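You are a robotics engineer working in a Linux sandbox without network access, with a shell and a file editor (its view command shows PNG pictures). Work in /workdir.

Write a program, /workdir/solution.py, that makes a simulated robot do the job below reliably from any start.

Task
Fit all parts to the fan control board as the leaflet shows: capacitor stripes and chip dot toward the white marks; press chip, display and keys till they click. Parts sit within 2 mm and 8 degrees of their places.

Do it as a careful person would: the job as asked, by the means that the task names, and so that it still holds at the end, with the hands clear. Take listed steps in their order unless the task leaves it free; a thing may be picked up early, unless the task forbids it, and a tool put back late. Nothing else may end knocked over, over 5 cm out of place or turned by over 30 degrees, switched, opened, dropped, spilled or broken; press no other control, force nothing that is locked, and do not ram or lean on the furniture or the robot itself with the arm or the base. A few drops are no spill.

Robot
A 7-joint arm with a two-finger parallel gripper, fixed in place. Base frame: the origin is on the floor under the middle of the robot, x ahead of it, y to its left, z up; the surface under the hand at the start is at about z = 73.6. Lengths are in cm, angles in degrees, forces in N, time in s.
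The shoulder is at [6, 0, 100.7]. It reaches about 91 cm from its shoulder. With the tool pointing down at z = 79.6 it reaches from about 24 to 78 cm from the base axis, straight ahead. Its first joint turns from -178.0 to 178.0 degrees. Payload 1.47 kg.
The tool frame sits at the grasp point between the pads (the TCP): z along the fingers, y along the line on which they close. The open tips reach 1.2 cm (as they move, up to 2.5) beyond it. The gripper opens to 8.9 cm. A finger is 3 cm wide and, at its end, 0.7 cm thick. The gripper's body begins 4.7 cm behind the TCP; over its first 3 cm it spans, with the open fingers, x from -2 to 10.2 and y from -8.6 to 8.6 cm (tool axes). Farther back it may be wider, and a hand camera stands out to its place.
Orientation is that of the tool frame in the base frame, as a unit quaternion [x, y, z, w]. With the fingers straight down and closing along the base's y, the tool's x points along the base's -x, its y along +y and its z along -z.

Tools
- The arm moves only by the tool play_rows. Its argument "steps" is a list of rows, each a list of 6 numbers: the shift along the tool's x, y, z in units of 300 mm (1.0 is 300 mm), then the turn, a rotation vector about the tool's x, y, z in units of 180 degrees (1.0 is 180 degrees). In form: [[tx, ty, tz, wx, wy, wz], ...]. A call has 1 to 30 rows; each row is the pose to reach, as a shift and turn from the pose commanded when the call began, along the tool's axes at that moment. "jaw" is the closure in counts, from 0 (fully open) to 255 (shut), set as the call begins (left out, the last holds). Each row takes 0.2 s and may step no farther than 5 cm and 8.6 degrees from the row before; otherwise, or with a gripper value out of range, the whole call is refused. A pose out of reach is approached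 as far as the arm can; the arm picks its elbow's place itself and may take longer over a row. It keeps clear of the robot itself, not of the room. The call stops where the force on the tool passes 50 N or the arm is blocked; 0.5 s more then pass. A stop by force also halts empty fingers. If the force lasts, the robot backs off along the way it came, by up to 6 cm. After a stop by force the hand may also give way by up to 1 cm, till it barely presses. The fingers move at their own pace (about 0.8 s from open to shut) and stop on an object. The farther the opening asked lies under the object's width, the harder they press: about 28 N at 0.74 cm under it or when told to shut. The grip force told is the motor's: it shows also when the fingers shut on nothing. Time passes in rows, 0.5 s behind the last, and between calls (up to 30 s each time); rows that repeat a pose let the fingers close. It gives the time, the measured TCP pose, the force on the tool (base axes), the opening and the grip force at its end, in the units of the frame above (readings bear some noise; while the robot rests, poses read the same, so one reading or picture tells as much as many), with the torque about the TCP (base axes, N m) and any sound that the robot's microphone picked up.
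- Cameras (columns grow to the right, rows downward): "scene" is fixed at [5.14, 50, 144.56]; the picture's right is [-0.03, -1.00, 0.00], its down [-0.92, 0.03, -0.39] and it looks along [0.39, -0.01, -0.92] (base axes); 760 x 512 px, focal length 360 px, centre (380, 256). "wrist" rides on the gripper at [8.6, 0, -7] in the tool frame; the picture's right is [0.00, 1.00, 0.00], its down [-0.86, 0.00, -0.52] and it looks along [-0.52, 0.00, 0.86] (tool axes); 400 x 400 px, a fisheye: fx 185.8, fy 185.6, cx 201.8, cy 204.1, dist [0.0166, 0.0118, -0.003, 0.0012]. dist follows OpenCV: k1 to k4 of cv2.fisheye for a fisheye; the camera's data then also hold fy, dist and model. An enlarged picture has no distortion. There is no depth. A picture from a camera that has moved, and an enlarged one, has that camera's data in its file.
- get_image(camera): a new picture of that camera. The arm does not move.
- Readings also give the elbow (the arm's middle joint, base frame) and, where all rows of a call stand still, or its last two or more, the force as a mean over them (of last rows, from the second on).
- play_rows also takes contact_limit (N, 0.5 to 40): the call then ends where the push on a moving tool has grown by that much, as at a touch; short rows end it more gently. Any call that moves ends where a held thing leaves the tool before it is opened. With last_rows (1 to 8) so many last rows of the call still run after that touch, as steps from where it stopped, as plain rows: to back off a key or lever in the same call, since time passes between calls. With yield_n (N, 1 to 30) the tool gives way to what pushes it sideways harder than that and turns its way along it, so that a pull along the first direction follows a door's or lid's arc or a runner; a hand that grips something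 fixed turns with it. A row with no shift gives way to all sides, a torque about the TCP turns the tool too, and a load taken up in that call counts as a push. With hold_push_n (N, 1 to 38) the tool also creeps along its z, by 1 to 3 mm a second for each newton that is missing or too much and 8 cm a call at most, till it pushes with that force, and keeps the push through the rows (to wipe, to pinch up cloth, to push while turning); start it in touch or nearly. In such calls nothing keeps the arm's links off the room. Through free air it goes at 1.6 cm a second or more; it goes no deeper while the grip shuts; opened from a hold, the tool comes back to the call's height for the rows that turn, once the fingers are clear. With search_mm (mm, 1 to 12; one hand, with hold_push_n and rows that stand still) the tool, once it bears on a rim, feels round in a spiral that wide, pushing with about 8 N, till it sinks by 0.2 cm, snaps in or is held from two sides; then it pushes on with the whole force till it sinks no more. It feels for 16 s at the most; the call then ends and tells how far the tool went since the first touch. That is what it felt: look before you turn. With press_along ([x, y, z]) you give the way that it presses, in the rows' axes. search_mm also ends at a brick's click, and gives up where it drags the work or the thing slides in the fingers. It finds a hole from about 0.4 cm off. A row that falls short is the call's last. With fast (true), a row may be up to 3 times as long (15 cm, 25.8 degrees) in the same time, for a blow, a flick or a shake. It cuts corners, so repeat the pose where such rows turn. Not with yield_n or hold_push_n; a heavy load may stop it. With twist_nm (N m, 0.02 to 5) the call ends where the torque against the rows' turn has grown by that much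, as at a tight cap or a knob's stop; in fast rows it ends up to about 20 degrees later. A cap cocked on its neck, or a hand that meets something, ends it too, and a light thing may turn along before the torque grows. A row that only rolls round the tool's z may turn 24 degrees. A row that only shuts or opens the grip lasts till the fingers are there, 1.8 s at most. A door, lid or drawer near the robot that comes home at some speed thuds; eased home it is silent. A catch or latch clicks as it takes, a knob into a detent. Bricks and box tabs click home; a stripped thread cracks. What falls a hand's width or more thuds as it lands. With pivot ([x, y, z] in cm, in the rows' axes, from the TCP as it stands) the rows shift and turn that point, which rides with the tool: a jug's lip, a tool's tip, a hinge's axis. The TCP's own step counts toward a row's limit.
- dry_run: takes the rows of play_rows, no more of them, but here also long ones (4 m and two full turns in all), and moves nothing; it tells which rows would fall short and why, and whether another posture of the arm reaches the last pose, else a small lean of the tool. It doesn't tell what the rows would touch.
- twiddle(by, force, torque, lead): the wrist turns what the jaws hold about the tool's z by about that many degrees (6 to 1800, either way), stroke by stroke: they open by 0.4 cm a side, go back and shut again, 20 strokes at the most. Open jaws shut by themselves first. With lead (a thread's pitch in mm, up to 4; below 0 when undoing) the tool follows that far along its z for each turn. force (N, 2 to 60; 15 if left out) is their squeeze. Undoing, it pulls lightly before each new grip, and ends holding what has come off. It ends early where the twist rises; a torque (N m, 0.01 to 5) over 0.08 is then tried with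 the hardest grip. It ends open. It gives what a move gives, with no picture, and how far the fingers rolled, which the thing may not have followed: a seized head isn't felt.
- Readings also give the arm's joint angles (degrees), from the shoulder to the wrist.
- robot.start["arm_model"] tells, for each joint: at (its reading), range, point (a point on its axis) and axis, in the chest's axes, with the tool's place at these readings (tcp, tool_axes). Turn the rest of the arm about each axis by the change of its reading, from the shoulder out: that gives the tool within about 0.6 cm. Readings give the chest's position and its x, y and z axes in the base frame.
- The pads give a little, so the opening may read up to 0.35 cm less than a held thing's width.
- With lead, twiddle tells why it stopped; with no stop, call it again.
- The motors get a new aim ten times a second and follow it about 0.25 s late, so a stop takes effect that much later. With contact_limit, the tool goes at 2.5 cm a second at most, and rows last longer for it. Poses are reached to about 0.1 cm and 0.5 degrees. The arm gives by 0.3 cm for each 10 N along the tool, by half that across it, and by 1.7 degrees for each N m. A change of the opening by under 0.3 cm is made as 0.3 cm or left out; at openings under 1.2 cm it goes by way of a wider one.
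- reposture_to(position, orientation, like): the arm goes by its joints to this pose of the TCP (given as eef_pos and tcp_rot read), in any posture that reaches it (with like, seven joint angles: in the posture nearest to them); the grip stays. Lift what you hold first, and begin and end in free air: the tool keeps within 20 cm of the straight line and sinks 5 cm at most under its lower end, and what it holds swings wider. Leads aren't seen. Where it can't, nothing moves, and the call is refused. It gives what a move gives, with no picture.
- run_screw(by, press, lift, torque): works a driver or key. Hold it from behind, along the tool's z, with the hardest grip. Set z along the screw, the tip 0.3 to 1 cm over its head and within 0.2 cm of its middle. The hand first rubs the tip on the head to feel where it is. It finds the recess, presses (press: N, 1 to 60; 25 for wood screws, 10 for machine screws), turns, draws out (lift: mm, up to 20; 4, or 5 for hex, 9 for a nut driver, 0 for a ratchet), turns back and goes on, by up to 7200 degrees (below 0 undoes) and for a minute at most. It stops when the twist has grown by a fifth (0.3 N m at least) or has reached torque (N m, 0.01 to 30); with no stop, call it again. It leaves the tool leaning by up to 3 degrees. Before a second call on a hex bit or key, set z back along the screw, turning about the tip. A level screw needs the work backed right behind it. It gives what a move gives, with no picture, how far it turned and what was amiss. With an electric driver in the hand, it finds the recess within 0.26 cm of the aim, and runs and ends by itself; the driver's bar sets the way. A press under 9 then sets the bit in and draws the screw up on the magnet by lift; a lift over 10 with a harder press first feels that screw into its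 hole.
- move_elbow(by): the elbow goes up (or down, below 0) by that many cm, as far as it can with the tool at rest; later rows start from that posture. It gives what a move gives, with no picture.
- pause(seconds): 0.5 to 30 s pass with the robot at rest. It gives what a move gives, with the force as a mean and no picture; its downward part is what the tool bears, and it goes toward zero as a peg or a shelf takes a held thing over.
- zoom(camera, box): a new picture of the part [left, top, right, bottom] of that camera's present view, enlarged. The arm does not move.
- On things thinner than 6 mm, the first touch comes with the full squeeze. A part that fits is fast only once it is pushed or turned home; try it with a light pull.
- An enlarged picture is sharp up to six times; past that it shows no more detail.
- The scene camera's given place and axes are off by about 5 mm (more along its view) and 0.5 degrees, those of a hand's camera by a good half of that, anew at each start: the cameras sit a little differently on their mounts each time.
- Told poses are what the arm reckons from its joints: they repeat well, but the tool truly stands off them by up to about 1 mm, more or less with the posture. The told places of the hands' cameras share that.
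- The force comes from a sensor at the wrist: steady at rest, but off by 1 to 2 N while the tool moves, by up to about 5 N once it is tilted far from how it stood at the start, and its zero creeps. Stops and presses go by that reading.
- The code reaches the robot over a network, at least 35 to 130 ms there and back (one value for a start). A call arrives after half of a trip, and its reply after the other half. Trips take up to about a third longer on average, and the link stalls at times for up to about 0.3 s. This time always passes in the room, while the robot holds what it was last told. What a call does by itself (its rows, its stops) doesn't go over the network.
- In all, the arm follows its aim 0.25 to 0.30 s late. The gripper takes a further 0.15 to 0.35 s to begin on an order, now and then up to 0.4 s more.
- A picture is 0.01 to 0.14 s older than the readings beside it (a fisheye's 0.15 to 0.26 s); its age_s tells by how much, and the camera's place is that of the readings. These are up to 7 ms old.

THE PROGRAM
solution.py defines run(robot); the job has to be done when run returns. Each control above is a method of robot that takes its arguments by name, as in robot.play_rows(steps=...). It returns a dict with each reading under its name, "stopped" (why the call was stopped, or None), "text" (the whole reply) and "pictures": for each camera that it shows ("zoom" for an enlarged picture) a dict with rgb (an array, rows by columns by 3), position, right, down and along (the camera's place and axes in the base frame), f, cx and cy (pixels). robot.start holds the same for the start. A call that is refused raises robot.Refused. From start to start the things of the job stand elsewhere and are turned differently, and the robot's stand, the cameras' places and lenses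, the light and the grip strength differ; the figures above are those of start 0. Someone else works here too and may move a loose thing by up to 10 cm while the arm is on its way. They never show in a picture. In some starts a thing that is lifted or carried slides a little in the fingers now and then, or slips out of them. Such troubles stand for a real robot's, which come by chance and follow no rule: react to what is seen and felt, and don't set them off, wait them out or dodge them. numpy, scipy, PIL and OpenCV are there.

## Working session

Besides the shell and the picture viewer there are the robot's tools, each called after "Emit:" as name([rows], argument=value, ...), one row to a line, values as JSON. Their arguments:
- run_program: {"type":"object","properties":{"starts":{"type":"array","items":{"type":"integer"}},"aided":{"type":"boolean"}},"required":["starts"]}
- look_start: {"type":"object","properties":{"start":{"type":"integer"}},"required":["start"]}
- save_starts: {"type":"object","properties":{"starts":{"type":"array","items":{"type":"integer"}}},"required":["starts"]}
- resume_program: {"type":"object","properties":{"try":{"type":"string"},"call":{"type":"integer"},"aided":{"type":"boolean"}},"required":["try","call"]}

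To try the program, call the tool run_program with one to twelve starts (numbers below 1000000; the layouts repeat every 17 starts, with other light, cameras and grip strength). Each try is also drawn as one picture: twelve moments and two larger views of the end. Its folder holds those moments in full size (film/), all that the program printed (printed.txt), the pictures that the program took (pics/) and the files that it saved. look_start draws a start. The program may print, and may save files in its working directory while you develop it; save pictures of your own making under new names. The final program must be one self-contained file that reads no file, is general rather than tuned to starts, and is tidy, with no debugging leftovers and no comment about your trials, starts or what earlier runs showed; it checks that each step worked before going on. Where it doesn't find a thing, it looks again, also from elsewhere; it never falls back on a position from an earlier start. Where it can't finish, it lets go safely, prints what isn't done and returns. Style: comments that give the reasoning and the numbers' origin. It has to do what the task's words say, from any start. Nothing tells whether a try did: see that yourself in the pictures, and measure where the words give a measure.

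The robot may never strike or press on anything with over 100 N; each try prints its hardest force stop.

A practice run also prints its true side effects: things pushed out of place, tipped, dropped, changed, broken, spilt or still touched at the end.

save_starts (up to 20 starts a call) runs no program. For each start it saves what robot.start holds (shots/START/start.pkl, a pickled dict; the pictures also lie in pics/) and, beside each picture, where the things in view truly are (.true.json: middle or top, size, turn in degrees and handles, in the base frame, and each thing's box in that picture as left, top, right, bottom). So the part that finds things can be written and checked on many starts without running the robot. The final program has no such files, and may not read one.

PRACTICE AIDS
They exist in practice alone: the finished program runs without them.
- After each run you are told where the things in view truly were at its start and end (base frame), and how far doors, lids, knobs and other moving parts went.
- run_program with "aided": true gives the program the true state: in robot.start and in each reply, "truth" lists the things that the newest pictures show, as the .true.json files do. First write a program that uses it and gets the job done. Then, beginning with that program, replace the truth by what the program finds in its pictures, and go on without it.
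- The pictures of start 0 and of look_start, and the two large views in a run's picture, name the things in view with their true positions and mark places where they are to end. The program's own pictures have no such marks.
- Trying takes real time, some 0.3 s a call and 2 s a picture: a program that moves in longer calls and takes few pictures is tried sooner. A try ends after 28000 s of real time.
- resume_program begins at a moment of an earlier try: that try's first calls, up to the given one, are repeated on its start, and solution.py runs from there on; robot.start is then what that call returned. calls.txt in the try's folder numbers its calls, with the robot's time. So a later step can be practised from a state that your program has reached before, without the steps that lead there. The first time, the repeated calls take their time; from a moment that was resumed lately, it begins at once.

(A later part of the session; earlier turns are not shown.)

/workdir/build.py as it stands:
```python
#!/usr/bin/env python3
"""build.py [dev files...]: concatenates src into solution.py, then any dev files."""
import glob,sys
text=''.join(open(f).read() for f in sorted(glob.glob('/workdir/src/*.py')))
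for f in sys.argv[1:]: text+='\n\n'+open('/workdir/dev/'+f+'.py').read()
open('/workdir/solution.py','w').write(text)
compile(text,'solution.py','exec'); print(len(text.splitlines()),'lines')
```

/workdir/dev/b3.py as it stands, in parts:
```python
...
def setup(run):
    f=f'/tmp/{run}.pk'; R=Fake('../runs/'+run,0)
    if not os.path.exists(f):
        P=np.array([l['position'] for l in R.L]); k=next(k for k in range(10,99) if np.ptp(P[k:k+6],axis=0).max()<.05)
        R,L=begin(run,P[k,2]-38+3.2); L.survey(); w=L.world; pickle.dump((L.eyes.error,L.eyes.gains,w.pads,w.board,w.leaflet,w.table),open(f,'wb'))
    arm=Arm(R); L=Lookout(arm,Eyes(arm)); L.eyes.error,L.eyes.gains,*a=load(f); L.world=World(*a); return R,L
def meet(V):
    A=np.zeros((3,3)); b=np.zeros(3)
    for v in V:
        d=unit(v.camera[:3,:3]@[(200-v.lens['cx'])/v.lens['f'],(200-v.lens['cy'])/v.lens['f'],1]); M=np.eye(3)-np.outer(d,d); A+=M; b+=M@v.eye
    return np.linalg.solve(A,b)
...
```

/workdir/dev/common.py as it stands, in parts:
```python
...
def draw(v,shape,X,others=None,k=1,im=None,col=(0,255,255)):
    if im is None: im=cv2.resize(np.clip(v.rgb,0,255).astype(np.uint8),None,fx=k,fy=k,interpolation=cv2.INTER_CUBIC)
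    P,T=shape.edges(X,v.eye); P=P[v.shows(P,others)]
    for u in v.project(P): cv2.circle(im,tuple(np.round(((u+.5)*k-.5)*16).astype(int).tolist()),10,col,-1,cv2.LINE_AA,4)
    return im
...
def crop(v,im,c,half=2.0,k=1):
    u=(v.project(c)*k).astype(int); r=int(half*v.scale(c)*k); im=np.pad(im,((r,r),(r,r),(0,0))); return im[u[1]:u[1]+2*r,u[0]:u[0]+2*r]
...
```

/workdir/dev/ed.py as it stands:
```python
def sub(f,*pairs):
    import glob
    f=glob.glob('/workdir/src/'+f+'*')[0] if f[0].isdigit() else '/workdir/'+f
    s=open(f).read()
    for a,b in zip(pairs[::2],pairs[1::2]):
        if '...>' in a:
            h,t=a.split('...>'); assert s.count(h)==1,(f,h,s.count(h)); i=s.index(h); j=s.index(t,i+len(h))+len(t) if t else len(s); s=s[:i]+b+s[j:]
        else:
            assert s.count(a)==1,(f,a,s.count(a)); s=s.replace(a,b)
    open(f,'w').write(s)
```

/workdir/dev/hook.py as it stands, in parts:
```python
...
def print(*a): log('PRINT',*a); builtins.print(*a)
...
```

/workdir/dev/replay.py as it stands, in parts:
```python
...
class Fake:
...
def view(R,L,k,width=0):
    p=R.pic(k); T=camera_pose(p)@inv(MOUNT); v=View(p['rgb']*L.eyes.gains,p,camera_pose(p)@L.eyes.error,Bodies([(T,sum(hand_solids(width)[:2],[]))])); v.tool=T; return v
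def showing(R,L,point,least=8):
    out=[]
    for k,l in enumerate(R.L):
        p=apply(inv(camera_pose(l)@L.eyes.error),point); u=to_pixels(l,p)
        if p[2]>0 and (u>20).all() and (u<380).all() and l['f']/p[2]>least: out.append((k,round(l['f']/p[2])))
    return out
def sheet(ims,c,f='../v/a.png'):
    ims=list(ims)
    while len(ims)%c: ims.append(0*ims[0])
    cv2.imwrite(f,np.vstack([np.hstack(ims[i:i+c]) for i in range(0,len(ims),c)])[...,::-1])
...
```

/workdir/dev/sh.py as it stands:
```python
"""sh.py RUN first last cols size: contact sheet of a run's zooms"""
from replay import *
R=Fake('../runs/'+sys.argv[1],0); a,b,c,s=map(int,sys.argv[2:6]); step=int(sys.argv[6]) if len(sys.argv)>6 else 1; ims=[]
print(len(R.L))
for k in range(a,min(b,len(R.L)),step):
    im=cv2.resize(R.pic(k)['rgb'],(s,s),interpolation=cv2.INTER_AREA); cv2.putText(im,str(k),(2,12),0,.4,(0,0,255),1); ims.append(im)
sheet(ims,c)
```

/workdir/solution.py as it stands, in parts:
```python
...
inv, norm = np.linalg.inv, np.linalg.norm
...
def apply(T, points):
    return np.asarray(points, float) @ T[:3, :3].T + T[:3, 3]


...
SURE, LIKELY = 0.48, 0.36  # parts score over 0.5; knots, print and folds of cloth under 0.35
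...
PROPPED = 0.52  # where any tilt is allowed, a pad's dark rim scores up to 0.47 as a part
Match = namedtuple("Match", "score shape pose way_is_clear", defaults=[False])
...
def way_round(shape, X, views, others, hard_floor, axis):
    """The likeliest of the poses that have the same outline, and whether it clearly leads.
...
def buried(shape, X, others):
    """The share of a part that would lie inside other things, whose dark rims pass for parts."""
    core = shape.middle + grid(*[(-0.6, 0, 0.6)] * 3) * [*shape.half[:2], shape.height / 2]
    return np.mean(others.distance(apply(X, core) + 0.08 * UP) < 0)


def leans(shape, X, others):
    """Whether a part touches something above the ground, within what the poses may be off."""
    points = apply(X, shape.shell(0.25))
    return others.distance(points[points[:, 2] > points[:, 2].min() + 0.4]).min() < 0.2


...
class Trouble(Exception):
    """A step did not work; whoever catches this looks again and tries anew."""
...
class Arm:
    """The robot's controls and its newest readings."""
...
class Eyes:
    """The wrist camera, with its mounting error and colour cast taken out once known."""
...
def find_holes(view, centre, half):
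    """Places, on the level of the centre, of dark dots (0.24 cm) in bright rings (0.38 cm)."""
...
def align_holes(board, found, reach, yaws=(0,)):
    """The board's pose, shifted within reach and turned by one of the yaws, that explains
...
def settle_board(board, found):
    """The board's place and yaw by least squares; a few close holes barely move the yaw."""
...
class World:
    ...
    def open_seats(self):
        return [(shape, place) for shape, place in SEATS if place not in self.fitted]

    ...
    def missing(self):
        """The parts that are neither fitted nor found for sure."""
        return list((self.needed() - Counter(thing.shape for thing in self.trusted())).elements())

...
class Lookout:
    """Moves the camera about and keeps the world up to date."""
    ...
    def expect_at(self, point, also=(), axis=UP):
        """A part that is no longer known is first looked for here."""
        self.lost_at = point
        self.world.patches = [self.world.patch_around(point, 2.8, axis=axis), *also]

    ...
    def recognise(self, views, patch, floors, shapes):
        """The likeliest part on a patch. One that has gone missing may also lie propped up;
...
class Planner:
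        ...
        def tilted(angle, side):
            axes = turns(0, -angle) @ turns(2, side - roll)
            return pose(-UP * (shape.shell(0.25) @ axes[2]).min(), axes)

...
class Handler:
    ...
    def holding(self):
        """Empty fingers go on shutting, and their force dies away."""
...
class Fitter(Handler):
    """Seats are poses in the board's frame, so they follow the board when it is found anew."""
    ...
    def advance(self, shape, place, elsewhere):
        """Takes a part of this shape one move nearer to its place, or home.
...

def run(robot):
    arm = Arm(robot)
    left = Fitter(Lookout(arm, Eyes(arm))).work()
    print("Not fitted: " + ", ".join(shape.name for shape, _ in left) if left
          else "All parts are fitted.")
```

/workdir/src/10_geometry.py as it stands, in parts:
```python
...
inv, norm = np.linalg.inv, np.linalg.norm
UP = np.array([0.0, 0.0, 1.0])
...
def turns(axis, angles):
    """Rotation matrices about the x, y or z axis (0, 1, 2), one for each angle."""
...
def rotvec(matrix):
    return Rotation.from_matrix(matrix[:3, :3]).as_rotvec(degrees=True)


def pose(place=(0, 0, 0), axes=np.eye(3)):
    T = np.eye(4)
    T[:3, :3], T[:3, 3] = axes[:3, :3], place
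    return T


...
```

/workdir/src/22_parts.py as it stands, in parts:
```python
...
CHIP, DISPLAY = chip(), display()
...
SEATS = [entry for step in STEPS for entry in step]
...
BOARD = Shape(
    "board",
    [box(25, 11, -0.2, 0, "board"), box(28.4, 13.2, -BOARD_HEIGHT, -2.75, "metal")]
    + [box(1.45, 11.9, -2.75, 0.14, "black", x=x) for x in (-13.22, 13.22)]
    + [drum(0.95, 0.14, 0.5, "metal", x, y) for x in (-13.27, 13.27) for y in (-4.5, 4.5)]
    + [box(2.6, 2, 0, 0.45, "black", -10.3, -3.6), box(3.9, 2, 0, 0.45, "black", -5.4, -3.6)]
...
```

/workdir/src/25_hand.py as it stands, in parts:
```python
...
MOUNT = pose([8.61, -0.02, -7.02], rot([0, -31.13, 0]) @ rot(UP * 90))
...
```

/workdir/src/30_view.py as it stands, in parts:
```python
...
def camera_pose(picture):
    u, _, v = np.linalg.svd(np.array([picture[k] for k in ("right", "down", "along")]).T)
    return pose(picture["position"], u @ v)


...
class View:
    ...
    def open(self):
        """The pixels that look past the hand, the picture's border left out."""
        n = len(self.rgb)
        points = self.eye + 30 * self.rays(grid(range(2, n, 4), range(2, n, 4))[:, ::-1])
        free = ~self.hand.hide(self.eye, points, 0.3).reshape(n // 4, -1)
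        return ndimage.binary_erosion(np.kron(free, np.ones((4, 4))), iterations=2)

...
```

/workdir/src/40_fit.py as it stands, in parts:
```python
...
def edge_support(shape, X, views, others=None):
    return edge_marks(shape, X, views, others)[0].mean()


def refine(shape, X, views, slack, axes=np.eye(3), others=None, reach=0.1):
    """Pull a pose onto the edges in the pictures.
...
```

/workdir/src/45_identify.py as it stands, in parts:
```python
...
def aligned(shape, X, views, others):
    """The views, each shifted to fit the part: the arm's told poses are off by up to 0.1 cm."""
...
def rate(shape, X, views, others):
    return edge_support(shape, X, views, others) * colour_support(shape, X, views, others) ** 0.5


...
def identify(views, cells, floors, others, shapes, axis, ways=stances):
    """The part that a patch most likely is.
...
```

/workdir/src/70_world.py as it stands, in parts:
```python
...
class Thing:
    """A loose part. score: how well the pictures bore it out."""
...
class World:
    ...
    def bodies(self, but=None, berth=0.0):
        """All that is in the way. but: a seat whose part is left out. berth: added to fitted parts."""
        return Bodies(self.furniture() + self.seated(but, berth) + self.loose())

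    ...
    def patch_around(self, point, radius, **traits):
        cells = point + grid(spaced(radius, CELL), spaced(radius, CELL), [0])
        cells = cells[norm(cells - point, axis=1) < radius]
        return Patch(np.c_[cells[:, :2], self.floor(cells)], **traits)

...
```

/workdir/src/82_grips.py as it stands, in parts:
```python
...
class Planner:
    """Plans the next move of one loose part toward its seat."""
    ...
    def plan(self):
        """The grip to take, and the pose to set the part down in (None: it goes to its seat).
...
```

View /workdir/v/b.png

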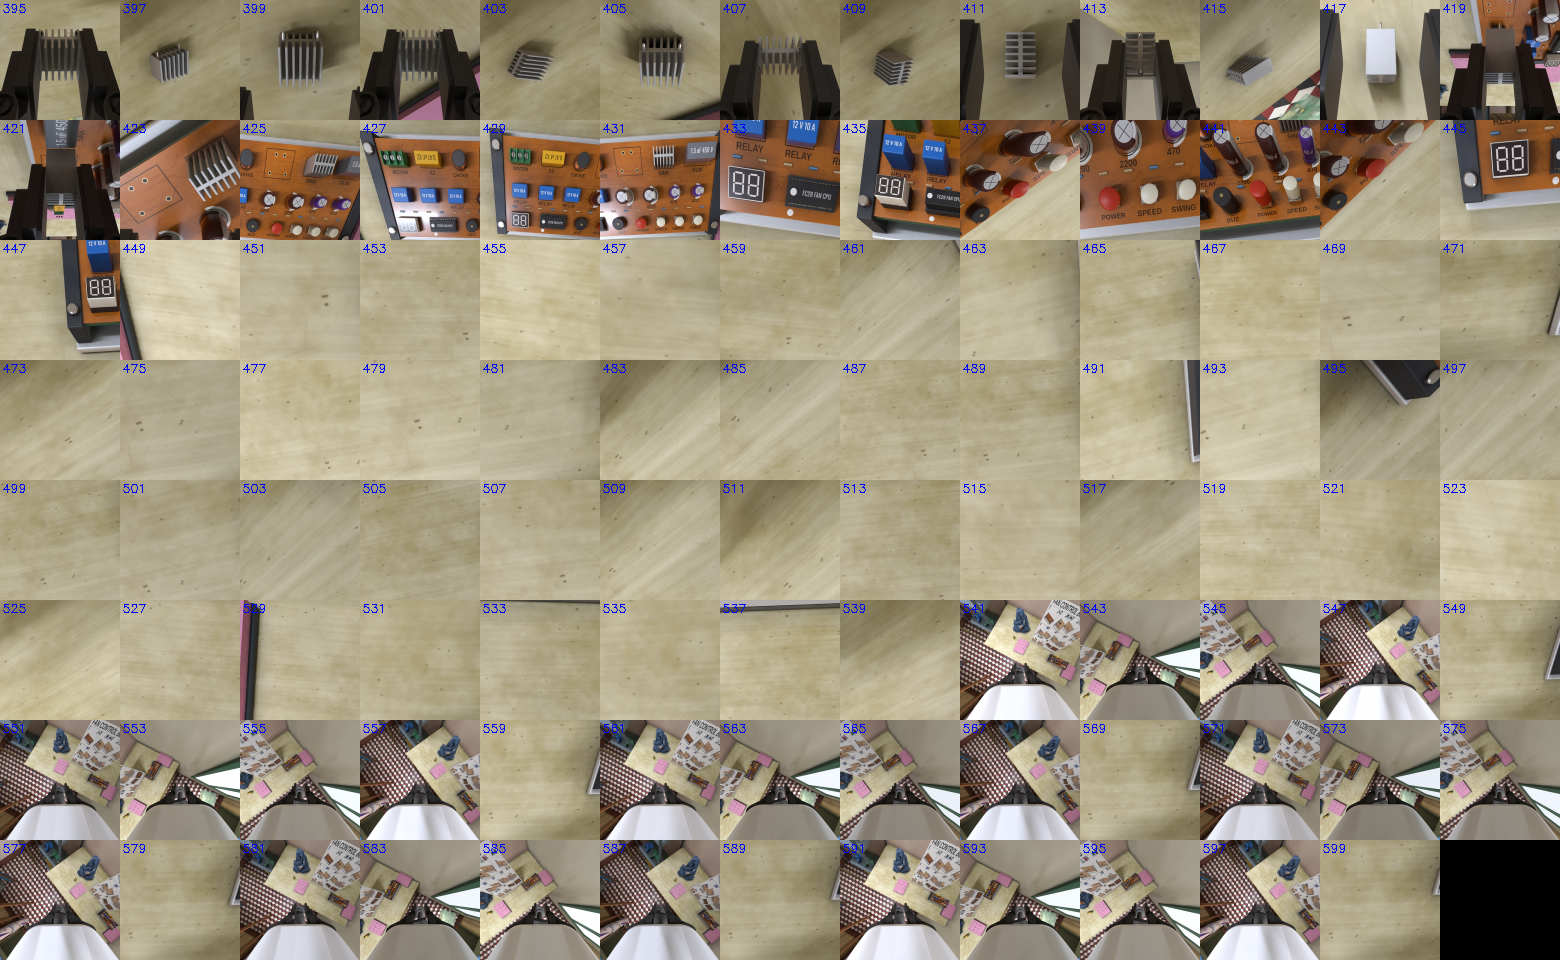

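View /workdir/v/a.png

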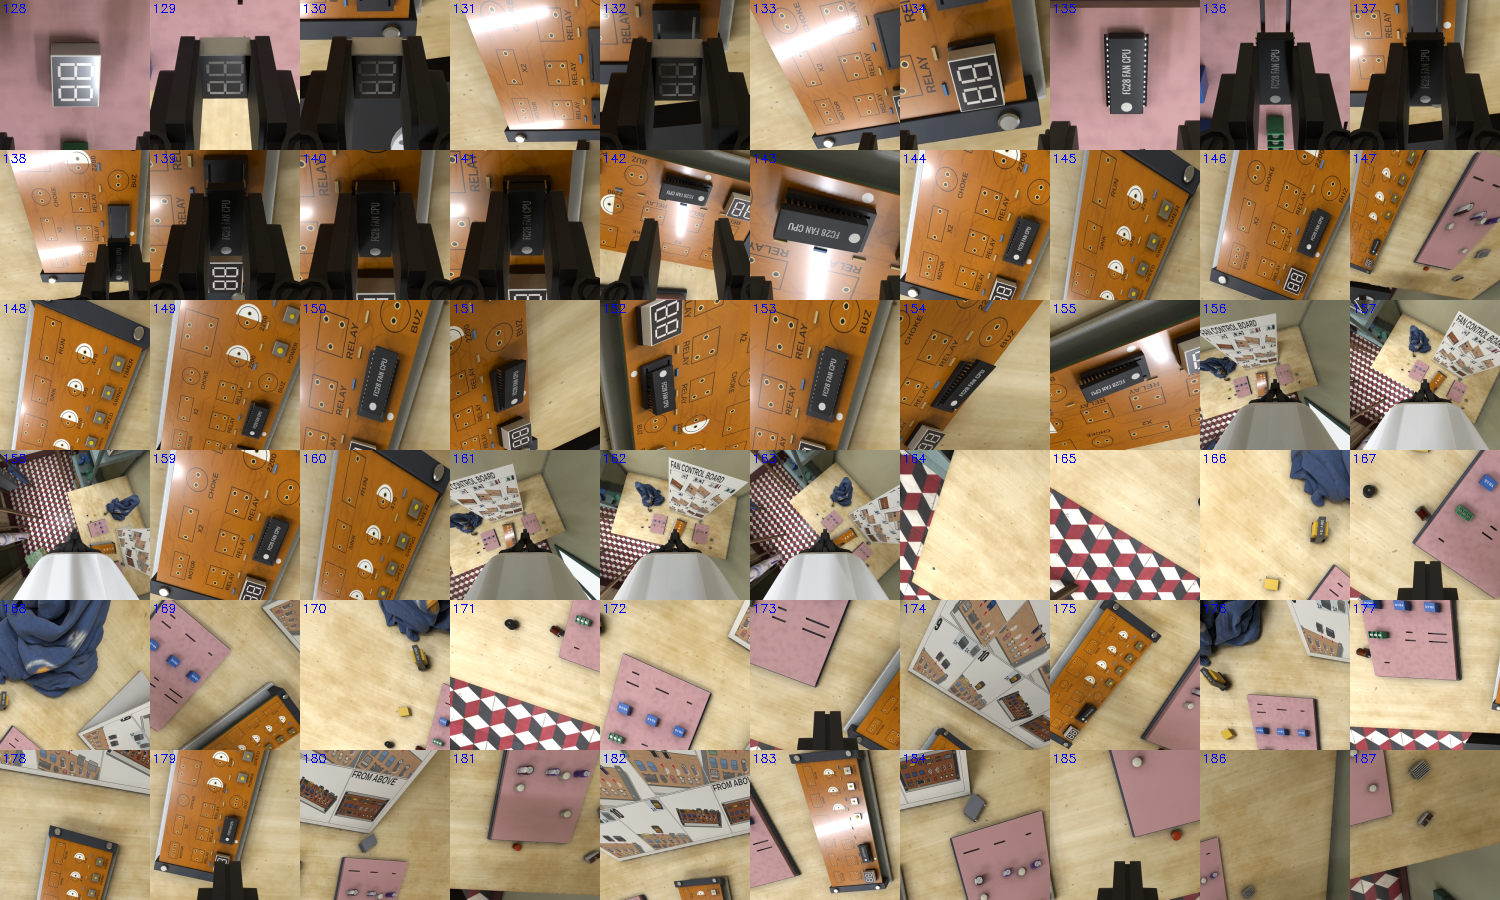

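```bash
cd /workdir/dev && cat > c1.py <<'EOF'
from b3 import *
R,L=setup('044_start145'); w=L.world
w.fitted[SEATS[0][1]]=(DISPLAY,pose(SEATS[0][1])); pl=SEATS[1][1]; print(SEATS[1][1],[(s.centre,s.half) for s in BOARD.hull],[(s.centre,s.half) for s in CHIP.hull])
ims=[]
for vs in ((150,151,152),(153,154,155)):
    V=[view(R,L,k,0) for k in vs]; pa=w.patch_around(meet(V),2.8)
    floors=[(h,h>w.table[2,3]+1) for h in np.unique(pa.cells[:,2].round(3))]
    for fl in (floors,floors+[(w.board[2,3]+pl[2]+.25,False)]):
        m=identify(V,pa.cells,fl,w.bodies(),[CHIP],UP)
        print(vs,fl,m.score,m.shape and (inv(w.board)@m.pose)[:3].round(2).tolist())
        if m.shape:
            ims+=[cv2.resize(draw(v,CHIP,m.pose),(250,250),interpolation=cv2.INTER_AREA) for v in V]
            P=Planner(w,Thing(*m[:3]),pl)
            try: g,rest=P.plan(); print('   plan',g.cost,g.width,g.tool[:3].round(2).tolist(),rest is None)
            except Exception as e: print('   ',repr(e))
sheet(ims,6,'../v/c.png')
EOF
(timeout 150 python3 c1.py > /tmp/c1.txt 2>&1 &) ; python3 sh.py 044_start151 419 451 8 190 && python3 - <<'EOF'
from replay import *
R=Fake('../runs/044_start151',0); calls=[l.split() for l in open('../runs/044_start151/calls.txt') if l.strip().endswith('zoom')]
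for k in range(419,452):
    T=camera_pose(R.L[k])@inv(MOUNT); print(k,calls[k][:2],T[:3,3].round(1),T[:3,2].round(2))
EOF
sleep 45; cat /tmp/c1.txt
```

```text
601
419 ['1782', '2741.1'] [50.9 41.8 85.5] [-0.37  0.34 -0.87]
420 ['1783', '2741.5'] [50.9 41.8 85.5] [-0.37  0.34 -0.87]
421 ['1786', '2745.6'] [51.  41.8 82. ] [-0.37  0.33 -0.87]
422 ['1798', '2763.3'] [49.7 42.9 86.3] [ 0. -0. -1.]
423 ['1799', '2763.5'] [49.7 42.9 86.3] [ 0. -0. -1.]
424 ['1802', '2766.6'] [37.5 37.5 91.5] [ 0. -0. -1.]
425 ['1803', '2766.8'] [37.5 37.5 91.5] [ 0. -0. -1.]
426 ['1806', '2770.2'] [ 37.5  37.4 105.4] [ 0. -0. -1.]
427 ['1809', '2773.2'] [39.6 34.8 91.5] [-0. -0. -1.]
428 ['1810', '2773.3'] [39.6 34.8 91.5] [-0. -0. -1.]
429 ['1813', '2776.0'] [35.5 38.8 93.5] [ 0.  0. -1.]
430 ['1814', '2776.1'] [35.5 38.8 93.5] [ 0.  0. -1.]
431 ['1817', '2778.9'] [44.6 29.7 93.4] [ 0. -0. -1.]
432 ['1818', '2779.1'] [44.6 29.7 93.4] [ 0. -0. -1.]
433 ['1821', '2782.4'] [34.3 35.  91.2] [-0.  0. -1.]
434 ['1824', '2786.0'] [33.4 54.7 85.9] [ 0. -0. -1.]
435 ['1827', '2790.8'] [35.1 24.7 82.5] [ 0.32  0.39 -0.87]
436 ['1830', '2794.8'] [40.5 28.8 91.2] [ 0.  0. -1.]
437 ['1833', '2799.2'] [43.4 48.2 85.8] [-0. -0. -1.]
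438 ['1836', '2803.3'] [39.2 18.5 82.5] [ 0.39  0.32 -0.86]
439 ['1839', '2807.3'] [42.2 27.1 91.2] [ 0. -0. -1.]
440 ['1842', '2811.0'] [46.  46.4 85.9] [-0.  0. -1.]
441 ['1845', '2815.0'] [40.4 16.9 82.5] [ 0.4   0.3  -0.87]
442 ['1848', '2819.0'] [43.7 25.6 91.2] [ 0. -0. -1.]
443 ['1851', '2822.6'] [48.6 44.6 85.8] [-0.  0. -1.]
444 ['1854', '2828.2'] [41.5 15.5 82.5] [ 0.42  0.28 -0.86]
445 ['1857', '2833.2'] [38.8 30.4 91.2] [ 0. -0. -1.]
446 ['1860', '2836.8'] [40.6 50.  85.8] [ 0.  0. -1.]
447 ['1863', '2841.6'] [38.1 20.3 82.5] [ 0.37  0.34 -0.87]
448 ['1866', '2846.6'] [37.1 50.3 90. ] [ 0. -0. -1.]
449 ['1869', '2850.5'] [49.1 37.  83.9] [ 0.15  0.21 -0.97]
450 ['1872', '2855.1'] [26.4 41.2 82.4] [ 0.29  0.41 -0.87]
451 ['1875', '2859.5'] [36.7 32.6 91.2] [ 0. -0. -1.]
(-5.4, -3.6, 0.5) [(array([ 0. ,  0. , -0.1]), array([12.5,  5.5,  0.1])), (array([ 0.   ,  0.   , -2.975]), array([14.2  ,  6.6  ,  0.225])), (array([-13.22 ,   0.   ,  -1.305]), array([0.725, 5.95 , 1.445])), (array([13.22 ,  0.   , -1.305]), array([0.725, 5.95 , 1.445])), (array([-13.27,  -4.5 ,   0.32]), array([0.475, 0.475, 0.18 ])), (array([-13.27,   4.5 ,   0.32]), array([0.475, 0.475, 0.18 ])), (array([13.27, -4.5 ,  0.32]), array([0.475, 0.475, 0.18 ])), (array([13.27,  4.5 ,  0.32]), array([0.475, 0.475, 0.18 ])), (array([-10.3  ,  -3.6  ,   0.225]), array([1.3  , 1.   , 0.225])), (array([-5.4  , -3.6  ,  0.225]), array([1.95 , 1.   , 0.225])), (array([ 2.2  , -3.6  ,  0.185]), array([0.6  , 0.6  , 0.185])), (array([ 2.2 , -3.6 ,  0.56]), array([0.225, 0.225, 0.19 ])), (array([ 5.1  , -3.6  ,  0.185]), array([0.6  , 0.6  , 0.185])), (array([ 5.1 , -3.6 ,  0.56]), array([0.225, 0.225, 0.19 ])), (array([ 7.8  , -3.6  ,  0.185]), array([0.6  , 0.6  , 0.185])), (array([ 7.8 , -3.6 ,  0.56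]), array([0.225, 0.225, 0.19 ])), (array([10.5  , -3.6  ,  0.185]), array([0.6  , 0.6  , 0.185])), (array([10.5 , -3.6 ,  0.56]), array([0.225, 0.225, 0.19 ])), (array([ 0.  , -1.9 ,  0.11]), array([11.5 ,  0.15,  0.11])), (array([ 0.   ,  0.   , -1.475]), array([12.5  ,  5.3  ,  1.275]))] [(array([0.  , 0.  , 0.25]), array([1.85, 0.71, 0.25])), (array([ 0. ,  0. , -0.2]), array([1.7, 0.7, 0.2]))]
(150, 151, 152) [(np.float64(74.97), np.False_), (np.float64(78.17), np.True_)] 0.13834027328835635 [[-0.06, 0.15, -0.99, -6.58], [-0.02, -0.99, -0.15, -4.18], [-1.0, 0.01, 0.07, 2.05]]
   plan 0.850901878615766 1.4200000000000004 [[0.0, 0.0, 1.0, -2.12], [0.0, 1.0, -0.0, 0.0], [-1.0, 0.0, 0.0, -0.05]] False
(150, 151, 152) [(np.float64(74.97), np.False_), (np.float64(78.17), np.True_), (np.float64(78.92), False)] 0.17246215309670257 [[1.0, 0.0, -0.0, -5.61], [0.0, 0.0, 1.0, -2.65], [0.0, -1.0, 0.0, 1.44]]
   plan 1.5920140538968495 3.7 [[-0.0, 1.0, 0.0, -0.0], [0.57, -0.0, 0.82, -1.73], [0.82, 0.0, -0.57, 1.83]] False
(153, 154, 155) [(np.float64(74.97), np.False_), (np.float64(78.17), np.True_)] 0.35758562602972177 [[0.99, -0.11, 0.0, -5.06], [0.11, 0.99, -0.0, -3.41], [-0.0, 0.0, 1.0, 0.55]]
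   plan 1.3822624808874884 1.4200000000000004 [[0.98, -0.0, -0.17, 1.33], [0.0, -1.0, 0.0, -0.0], [-0.17, -0.0, -0.98, 2.63]] True
(153, 154, 155) [(np.float64(74.97), np.False_), (np.float64(78.17), np.True_), (np.float64(78.92), False)] 0.35758562602972177 [[0.99, -0.11, 0.0, -5.06], [0.11, 0.99, -0.0, -3.41], [-0.0, 0.0, 1.0, 0.55]]
   plan 1.3822624808874884 1.4200000000000004 [[0.98, -0.0, -0.17, 1.33], [0.0, -1.0, 0.0, -0.0], [-0.17, -0.0, -0.98, 2.63]] True
```

View /workdir/v/a.png

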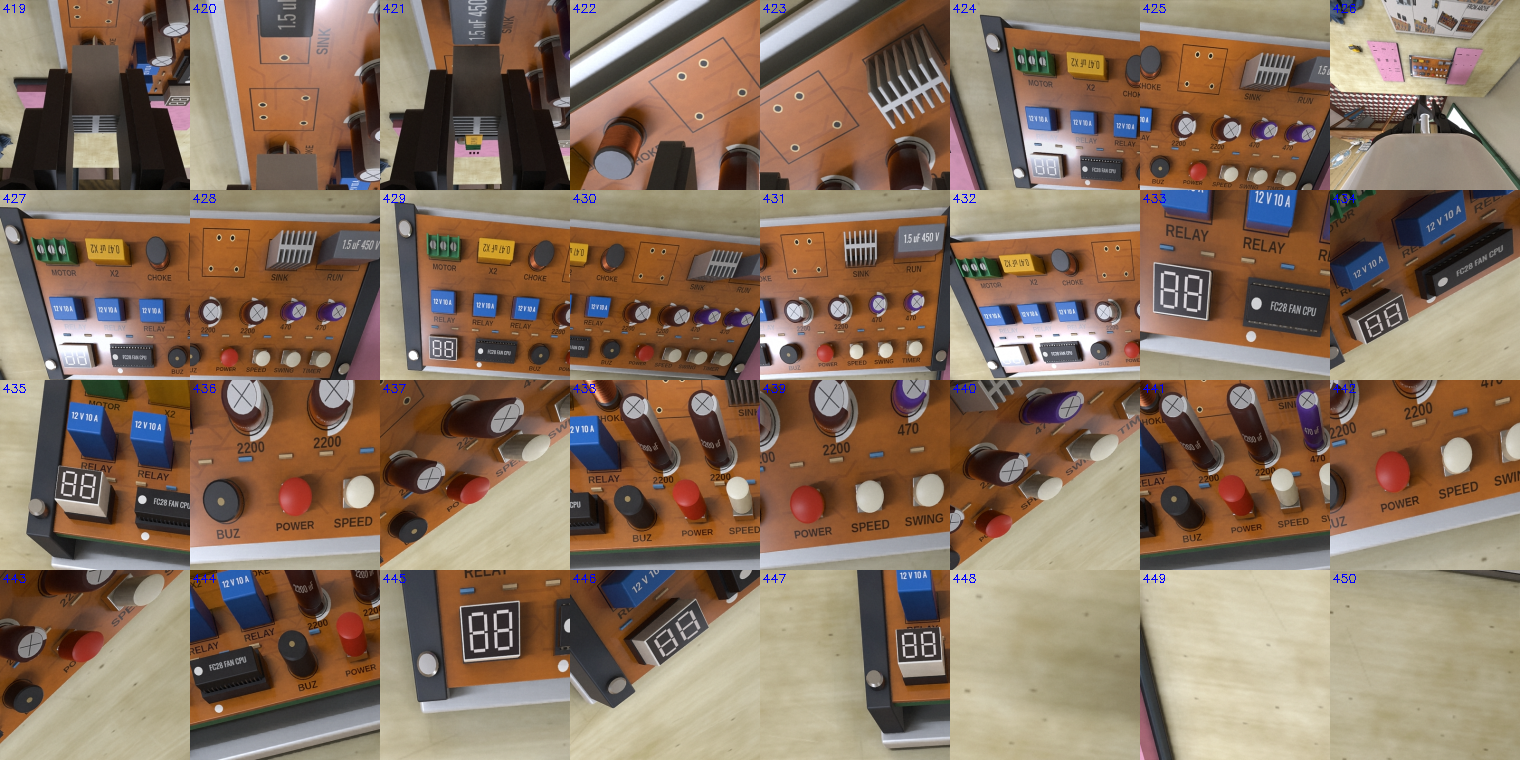

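```bash
cd /workdir/dev && cat > c2.py <<'EOF'
from b3 import *
R,L=setup('044_start145'); w=L.world
w.fitted[SEATS[0][1]]=(DISPLAY,pose(SEATS[0][1])); pl=SEATS[1][1]; ims=[]; o=w.bodies()
def plan(m):
    P=Planner(w,Thing(*m),pl)
    try: g,rest=P.plan(); print('   plan',round(g.cost,2),g.width,g.tool[:3].round(2).tolist(),rest is None)
    except Exception as e: print('   ',repr(e))
for vs in ((150,151,152),(153,154,155)):
    V=[view(R,L,k,0) for k in vs]; t=time.time(); F=[]
    for x,y,roll in product((-.4,0,.4),(-.3,0,.3),(-15,0,15)):
        X=refine(CHIP,w.board@pose(pl)@pose([x,y,.25],turns(0,roll)),V,[.3,.3,.3,10,10,8],others=o,reach=.15)
        F.append((edge_support(CHIP,X,V,o),X))
    F.sort(key=lambda f:-f[0]); print(vs,time.time()-t)
    for e,X in F[:4]:
        Y=inv(w.board@pose(pl))@X; print('  ',round(e,2),round(rate(CHIP,X,aligned(CHIP,X,V,o),o),2),Y[:3,3],rotvec(Y).round(1))
    X=F[0][1]; plan((.6,CHIP,X))
    ims+=[cv2.resize(crop(v,draw(v,CHIP,X,o,k=2),X[:3,3],2.6,2),(400,400),interpolation=cv2.INTER_AREA) for v in V]
    pa=w.patch_around(meet(V),2.0); floors=[(h,h>w.table[2,3]+1) for h in np.unique(pa.cells[:,2].round(3))]
sheet(ims,3)
EOF
timeout 100 python3 c2.py; cp ../v/a.png ../v/c.png; python3 sh.py 044_start145 196 330 15 100
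```

```text
(150, 151, 152) 0.4055159091949463
   0.59 0.58 [ 0.399 -0.027  0.186] [-1.6 -7.  -0.9]
   0.59 0.57 [ 0.399 -0.027  0.186] [-1.7 -7.  -0.9]
   0.46 0.48 [ 0.37 -0.12  0.32] [-0.3 -5.5  0.3]
   0.42 0.38 [-0.045 -0.025  0.113] [-1.1 -7.5 -0.5]
   plan 1.38 1.4200000000000004 [[0.98, -0.0, -0.17, 1.33], [0.0, -1.0, 0.0, -0.0], [-0.17, -0.0, -0.98, 2.63]] True
(153, 154, 155) 0.39366865158081055
   0.65 0.58 [0.411 0.    0.26 ] [ 0.6 -7.1 -0.7]
   0.64 0.59 [ 0.41  -0.002  0.251] [-0.1 -6.9 -0.7]
   0.64 0.59 [ 0.41  -0.014  0.241] [-1.3 -6.9 -0.8]
   0.54 0.52 [ 0.412 -0.069  0.231] [-4.9 -6.6 -1.2]
   plan 1.39 1.4200000000000004 [[0.98, -0.0, -0.17, 1.33], [0.0, -1.0, 0.0, -0.0], [-0.17, -0.0, -0.98, 2.63]] True
594
```

View /workdir/v/c.png

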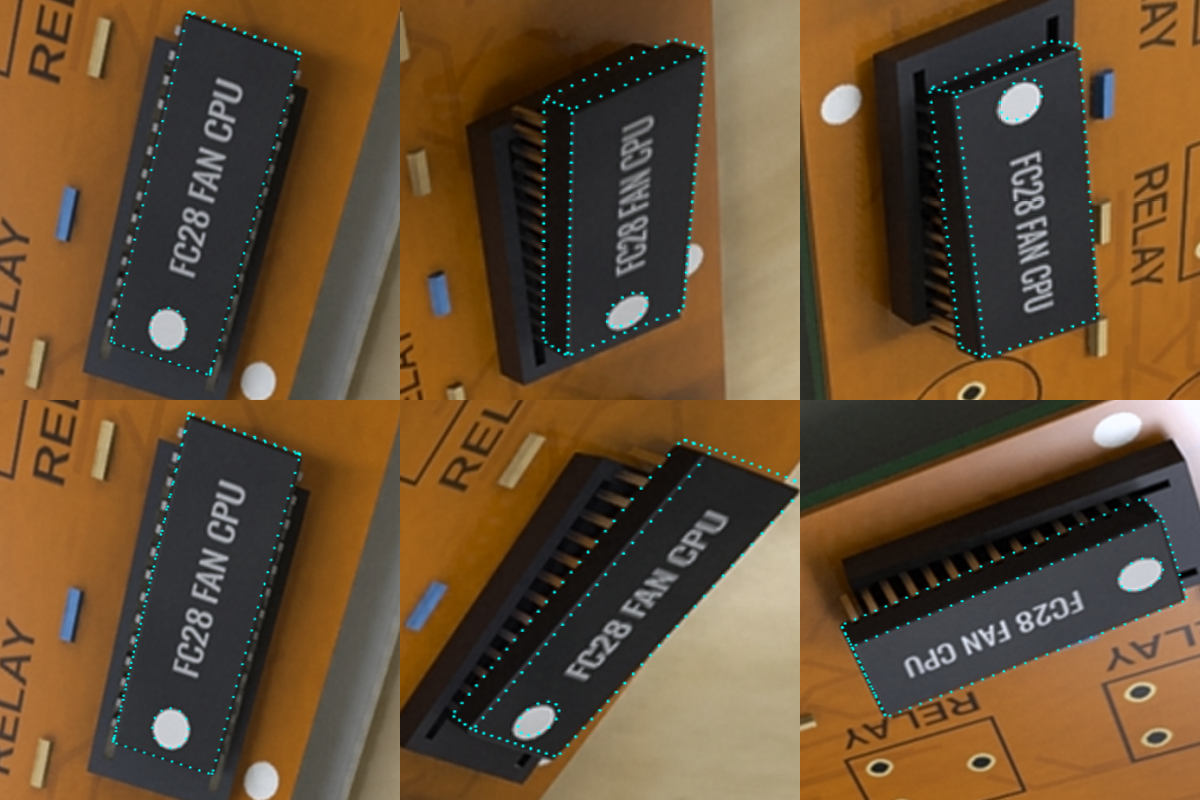

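View /workdir/v/a.png

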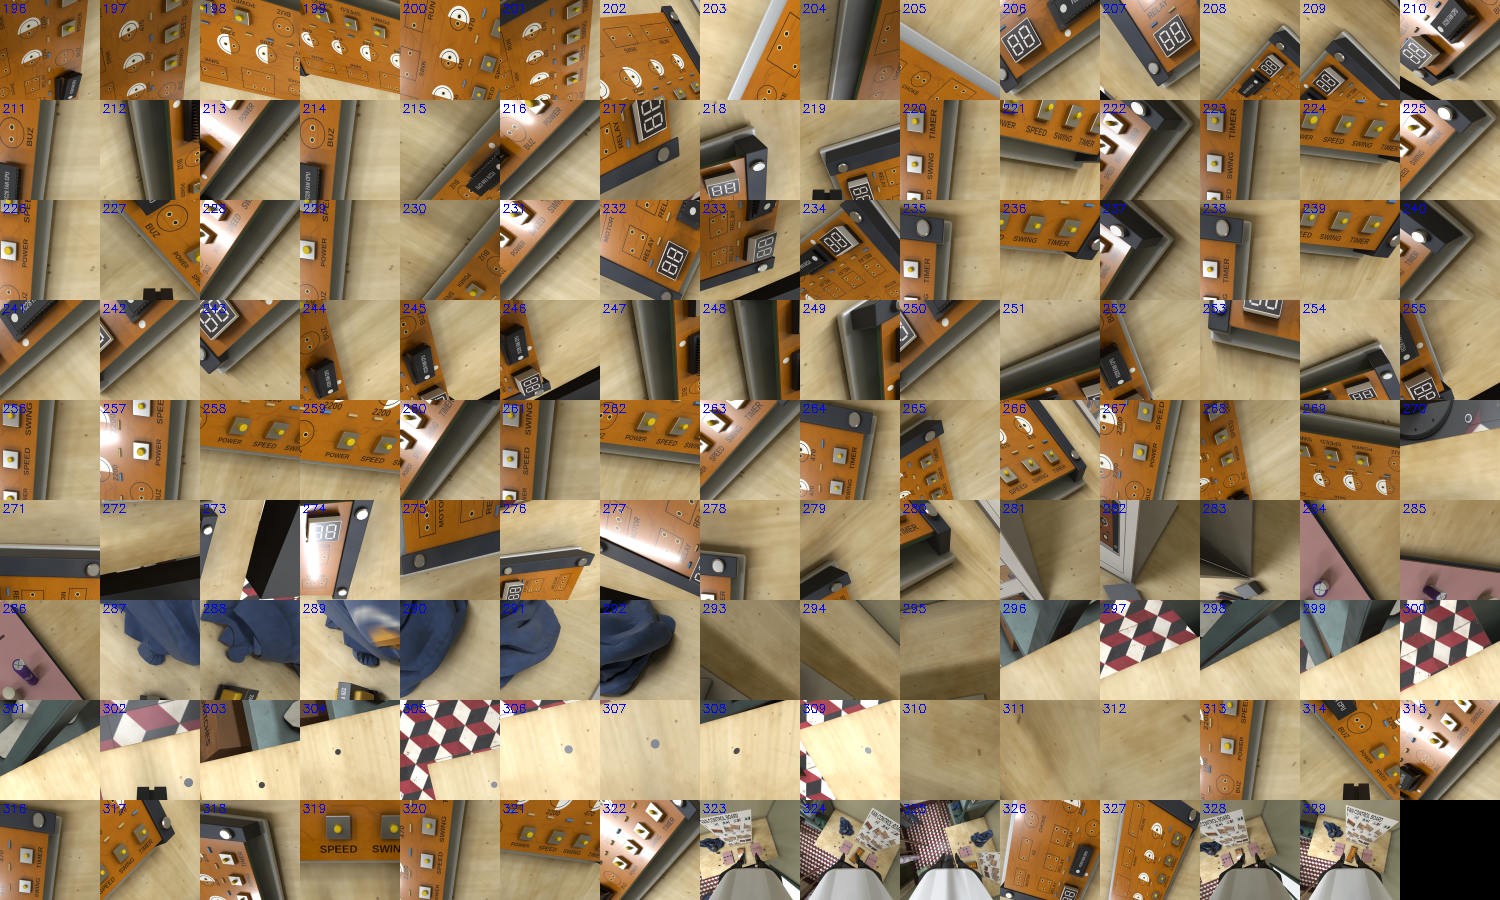

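```bash
cd /workdir/dev && python3 - <<'EOF'
from ed import sub
sub('45',
'''def identify(views, cells''','''def fit_askew(shape, seat, views, others):
    """A part that has missed its socket's slots and lies on the socket, shifted and tilted."""
    starts = [seat @ pose([x, y, 0.25], turns(0, roll))
              for x, y, roll in product((-0.4, 0, 0.4), (-0.3, 0, 0.3), (-15, 0, 15))]
    X = max((refine(shape, Y, views, [0.3, 0.3, 0.3, 10, 10, 8], others=others, reach=0.15)
             for Y in starts), key=lambda Y: edge_support(shape, Y, views, others))
    views = aligned(shape, X, views, others)
    X, sure = way_round(shape, X, views, others, 0, UP)
    return Match(rate(shape, X, views, others) * (buried(shape, X, others) < 0.05), shape, X, sure)


def identify(views, cells''')
sub('80',
'''        """The likeliest part on a patch. One...>        return match
''','''        """The likeliest part on a patch. One that has gone missing may also lie askew on its
        socket, or propped up; as that allows many more poses, it has to fit clearly better."""
        world = self.world
        others, lost = world.bodies(), world.missing()
        match = identify(views, patch.cells, floors, others, shapes, patch.axis)
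        if match.score > SURE or self.lost_at is None or len(lost) > 2:
            return match
        for shape, place in world.open_seats():
            seat = world.board @ pose(place)
            if shape in {CHIP, DISPLAY} & set(lost) and norm(seat[:3, 3] - patch.centre) < 2:
                askew = fit_askew(shape, seat, views, others)
                if askew.score > max(SURE, 1.2 * match.score):
                    return askew
        propped = identify(views, patch.cells, floors, others, lost, patch.axis, propped_stances)
        if propped.score > max(PROPPED, 1.2 * match.score) and leans(*propped[1:3], others):
            return propped
        return match
''')
EOF
cat > c3.py <<'EOF'
from b3 import *
R,L=setup('044_start145'); w=L.world; o=w.bodies()
for sh,pl in SEATS[:2]:
    S=w.board@pose(pl); ks=[k for k,_ in showing(R,L,S[:3,3],20) if k<60]
    for i in range(0,len(ks)-2,2): print('empty',sh.name,ks[i:i+3],round(fit_askew(sh,S,[view(R,L,k,8.8) for k in ks[i:i+3]],o).score,2))
w.fitted[SEATS[0][1]]=(DISPLAY,pose(SEATS[0][1])); L.lost_at=UP; w.missing=lambda:[CHIP]
for vs in ((150,151,152),(153,154,155)):
    V=[view(R,L,k,0) for k in vs]; pa=w.patch_around(meet(V),2.8)
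    floors=[(h,h>w.table[2,3]+1) for h in np.unique(pa.cells[:,2].round(3))]
    m=L.recognise(V,pa,floors,[CHIP]); Y=inv(S)@m.pose; print(vs,S[:3,3]-pa.centre,m.score,m.way_is_clear,Y[:3,3],rotvec(Y))
v=view(R,L,138,1.3); c=apply(w.board,[-5,1.5,0]); f=find_holes(v,c,7); b,n=align_holes(w.board,f,.7,(0,-1.5,1.5,-3,3)); print('track',len(f),n,apply(inv(w.board)@settle_board(b,f),pl)-pl)
open('x8.py','w').write(f'''

def run(robot):
    A=np.array
    arm = Arm(robot); L=Lookout(arm, Eyes(arm)); F=Fitter(L)
    L.eyes.error=A({L.eyes.error.tolist()}); L.eyes.gains=A({L.eyes.gains.tolist()},np.float32)
    w=L.world=World([A(p) for p in {[p.tolist() for p in w.pads]}],A({w.board.tolist()}),A({w.leaflet.tolist()}),A({w.table.tolist()}))
    del SEATS[2:]
    w.fitted[SEATS[0][1]]=(DISPLAY,pose(SEATS[0][1])); L.expect_at(A({meet(V).tolist()}))
    def stop(): raise Trouble("would search")
    L.rediscover=stop
    for _ in range(2):
        try:
            F.advance(*SEATS[1],False); print("fitted, click:",arm.clicked); return
        except Trouble as t:
            print(t)
            if F.holding(): return
''')
EOF
timeout 100 python3 c3.py; grep -n "^SEATS" ../src/*.py; grep zoom ../runs/044_start145/calls.txt | sed -n 150p; stat -c '%y %n' ../runs/044_*/film.png | cut -c12-19,36-; stat -c '%y %n' ../runs/043_*/{solution.py,film.png}
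```

```text
empty display [3, 8, 10] 0.0
empty display [10, 12, 14] 0.0
empty chip [3, 5, 8] 0.4
empty chip [8, 10, 12] 0.0
(150, 151, 152) [-0.39  -0.116 -0.056] 0.5810114025884049 True [ 0.399 -0.027  0.186] [-1.585 -6.993 -0.882]
(153, 154, 155) [-0.457  0.027  0.012] 0.5811485046261576 True [0.411 0.    0.26 ] [ 0.649 -7.064 -0.67 ]
track 16 16 [-0.025  0.006 -0.   ]
../src/22_parts.py:115:SEATS = [entry for step in STEPS for entry in step]
418 559.2 s zoom
00:00:00 ../runs/044_start145/film.png
00:00:00 ../runs/044_start146/film.png
00:00:00 ../runs/044_start147/film.png
00:00:00 ../runs/044_start148/film.png
00:00:00 ../runs/044_start149/film.png
00:00:00 ../runs/044_start150/film.png
00:00:00 ../runs/044_start151/film.png
00:00:00 ../runs/044_start152/film.png
00:00:00 ../runs/044_start153/film.png
00:00:00 ../runs/044_start154/film.png
00:00:00 ../runs/044_start155/film.png
00:00:00 ../runs/044_start156/film.png
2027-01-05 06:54:10.606571867 +0000 ../runs/043_start11/solution.py
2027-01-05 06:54:11.804794365 +0000 ../runs/043_start28/solution.py
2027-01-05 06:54:10.921367648 +0000 ../runs/043_start45/solution.py
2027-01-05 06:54:10.302494465 +0000 ../runs/043_start62/solution.py
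1970-01-01 00:00:00.000000000 +0000 ../runs/043_start11/film.png
1970-01-01 00:00:00.000000000 +0000 ../runs/043_start28/film.png
1970-01-01 00:00:00.000000000 +0000 ../runs/043_start45/film.png
1970-01-01 00:00:00.000000000 +0000 ../runs/043_start62/film.png
```

```bash
cd /workdir && python3 build.py && python3 dev/lint.py && cp solution.py solution_v11.py && cp -r src src_v11 && python3 build.py x8
```

```text
2937 lines
unused ['_', '__init__', 'run', 'weight']
undefined set()
long []
2956 lines
```

Emit:
resume_program(try="044_start145", call=418)

```text
start 145: the program ran to its end; ended at 631 s after 52 calls; force stops 0; side effects: none; picture: runs/045_start145/film.png
truly, at the start (base frame, cm): fan control board middle [40.6, 5.9, 77.0], turned -9.0 degrees; round buzzer middle [34.8, 48.3, 75.7], turned -86.0 degrees; terminal strip middle [40.9, 35.4, 76.9], turned -89.0 degrees; blue relay middle [46.3, 35.5, 76.9], turned -89.0 degrees; blue relay middle [46.4, 30.2, 76.9], turned -89.0 degrees; blue relay middle [46.5, 24.9, 76.9], turned -89.0 degrees; small purple capacitor middle [47.4, -22.2, 77.1], turned 91.0 degrees; small purple capacitor middle [47.5, -27.5, 77.1], turned -89.0 degrees; tall brown capacitor middle [31.1, -37.5, 75.8], turned 45.0 degrees; tall brown capacitor middle [47.3, -16.9, 77.4], turned 91.0 degrees; yellow filter capacitor middle [44.9, 46.4, 75.5], turned -61.0 degrees; copper choke middle [36.9, 39.9, 75.7], turned -14.0 degrees; finned board cooler middle [40.8, -36.7, 75.8], turned -150.0 degrees; grey motor capacitor middle [59.1, -19.1, 75.7], turned -47.0 degrees; small transformer middle [57.0, 44.8, 76.6], turned -145.0 degrees; long chip middle [41.1, 24.8, 76.4], turned -89.0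 degrees
truly, at the end (base frame, cm): fan control board middle [40.6, 5.9, 77.0], turned -9.0 degrees; round buzzer middle [34.8, 48.3, 75.7], turned -86.0 degrees; terminal strip middle [40.9, 35.4, 76.9], turned -89.0 degrees; blue relay middle [46.3, 35.5, 76.9], turned -89.0 degrees; blue relay middle [46.4, 30.2, 76.9], turned -89.0 degrees; blue relay middle [46.5, 24.9, 76.9], turned -89.0 degrees; tall brown capacitor middle [31.1, -37.5, 75.8], turned 45.0 degrees; tall brown capacitor middle [47.3, -16.9, 77.4], turned 91.0 degrees; yellow filter capacitor middle [44.9, 46.4, 75.5], turned -61.0 degrees; copper choke middle [36.9, 39.9, 75.7], turned -14.0 degrees; grey motor capacitor middle [59.1, -19.1, 75.7], turned -47.0 degrees; small transformer middle [57.0, 44.8, 76.6], turned -145.0 degrees; long chip middle [34.7, 3.2, 78.7], turned -9.0 degrees; two-digit display middle [29.8, 4.0, 78.9], turned -9.0 degrees; capacitor foam pad middle [44.7, -22.2, 75.7], turned -89.0 degrees; relay foam pad middle [43.7, 30.2, 75.7], turned -89.0 degrees
fitted, click: True
```

```bash
cd /workdir && python3 build.py && cmp solution.py solution_v11.py && tail -8 solution.py
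```

```text
2937 lines
        return world.open_seats()


def run(robot):
    arm = Arm(robot)
    left = Fitter(Lookout(arm, Eyes(arm))).work()
    print("Not fitted: " + ", ".join(shape.name for shape, _ in left) if left
          else "All parts are fitted.")
```

Emit:
run_program(starts=[157])

```text
start 157: the program ran to its end; ended at 2005 s after 1412 calls; force stops 0; side effects: none; picture: runs/046_start157/film.png
truly, at the start (base frame, cm): fan control board middle [43.6, 29.4, 75.3], turned 60.0 degrees; round buzzer middle [34.7, 65.7, 74.0], turned -73.0 degrees; terminal strip middle [45.8, 61.2, 75.2], turned -95.0 degrees; blue relay middle [51.2, 60.7, 75.2], turned -95.0 degrees; blue relay middle [50.8, 55.4, 75.2], turned -95.0 degrees; blue relay middle [50.3, 50.2, 75.2], turned -95.0 degrees; small purple capacitor middle [46.2, 3.2, 75.4], turned 85.0 degrees; small purple capacitor middle [45.8, -2.0, 75.4], turned -95.0 degrees; tall brown capacitor middle [73.8, 4.0, 74.1], turned -124.0 degrees; tall brown capacitor middle [46.7, 8.5, 75.7], turned 85.0 degrees; yellow filter capacitor middle [56.7, 64.9, 74.5], turned -169.0 degrees; copper choke middle [53.1, 68.9, 74.0], turned -125.0 degrees; finned board cooler middle [27.0, 27.0, 74.1], turned 121.0 degrees; grey motor capacitor middle [47.6, -13.2, 74.0], turned -171.0 degrees; small transformer middle [37.3, 74.8, 74.9], turned 70.0 degrees; long chip middle [44.9, 50.6, 74.7], turned -95.0 degrees
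truly, at the end (base frame, cm): fan control board middle [43.7, 29.4, 75.3], turned 60.0 degrees; round buzzer middle [46.2, 26.6, 76.8], turned 56.0 degrees; terminal strip middle [35.4, 22.4, 77.0], turned -120.0 degrees; blue relay middle [42.0, 26.6, 77.0], turned 60.0 degrees; blue relay middle [40.3, 23.6, 77.0], turned 60.0 degrees; blue relay middle [38.5, 20.5, 77.0], turned 60.0 degrees; small purple capacitor middle [47.3, 35.5, 77.2], turned 59.0 degrees; small purple capacitor middle [48.8, 38.2, 77.2], turned 59.0 degrees; tall brown capacitor middle [44.0, 29.5, 77.5], turned 60.0 degrees; tall brown capacitor middle [45.8, 32.6, 77.5], turned 60.0 degrees; yellow filter capacitor middle [37.4, 25.8, 77.2], turned 59.0 degrees; copper choke middle [39.2, 28.9, 77.2], turned -119.0 degrees; finned board cooler middle [43.5, 36.2, 77.5], turned -121.0 degrees; grey motor capacitor middle [45.7, 40.0, 77.4], turned -120.0 degrees; small transformer middle [41.2, 32.4, 77.6], turned 60.0 degrees; long chip middle [44.1, 22.9, 77.0], turned 60.0 degrees
cooler: the fingers missed it
All parts are fitted.
```

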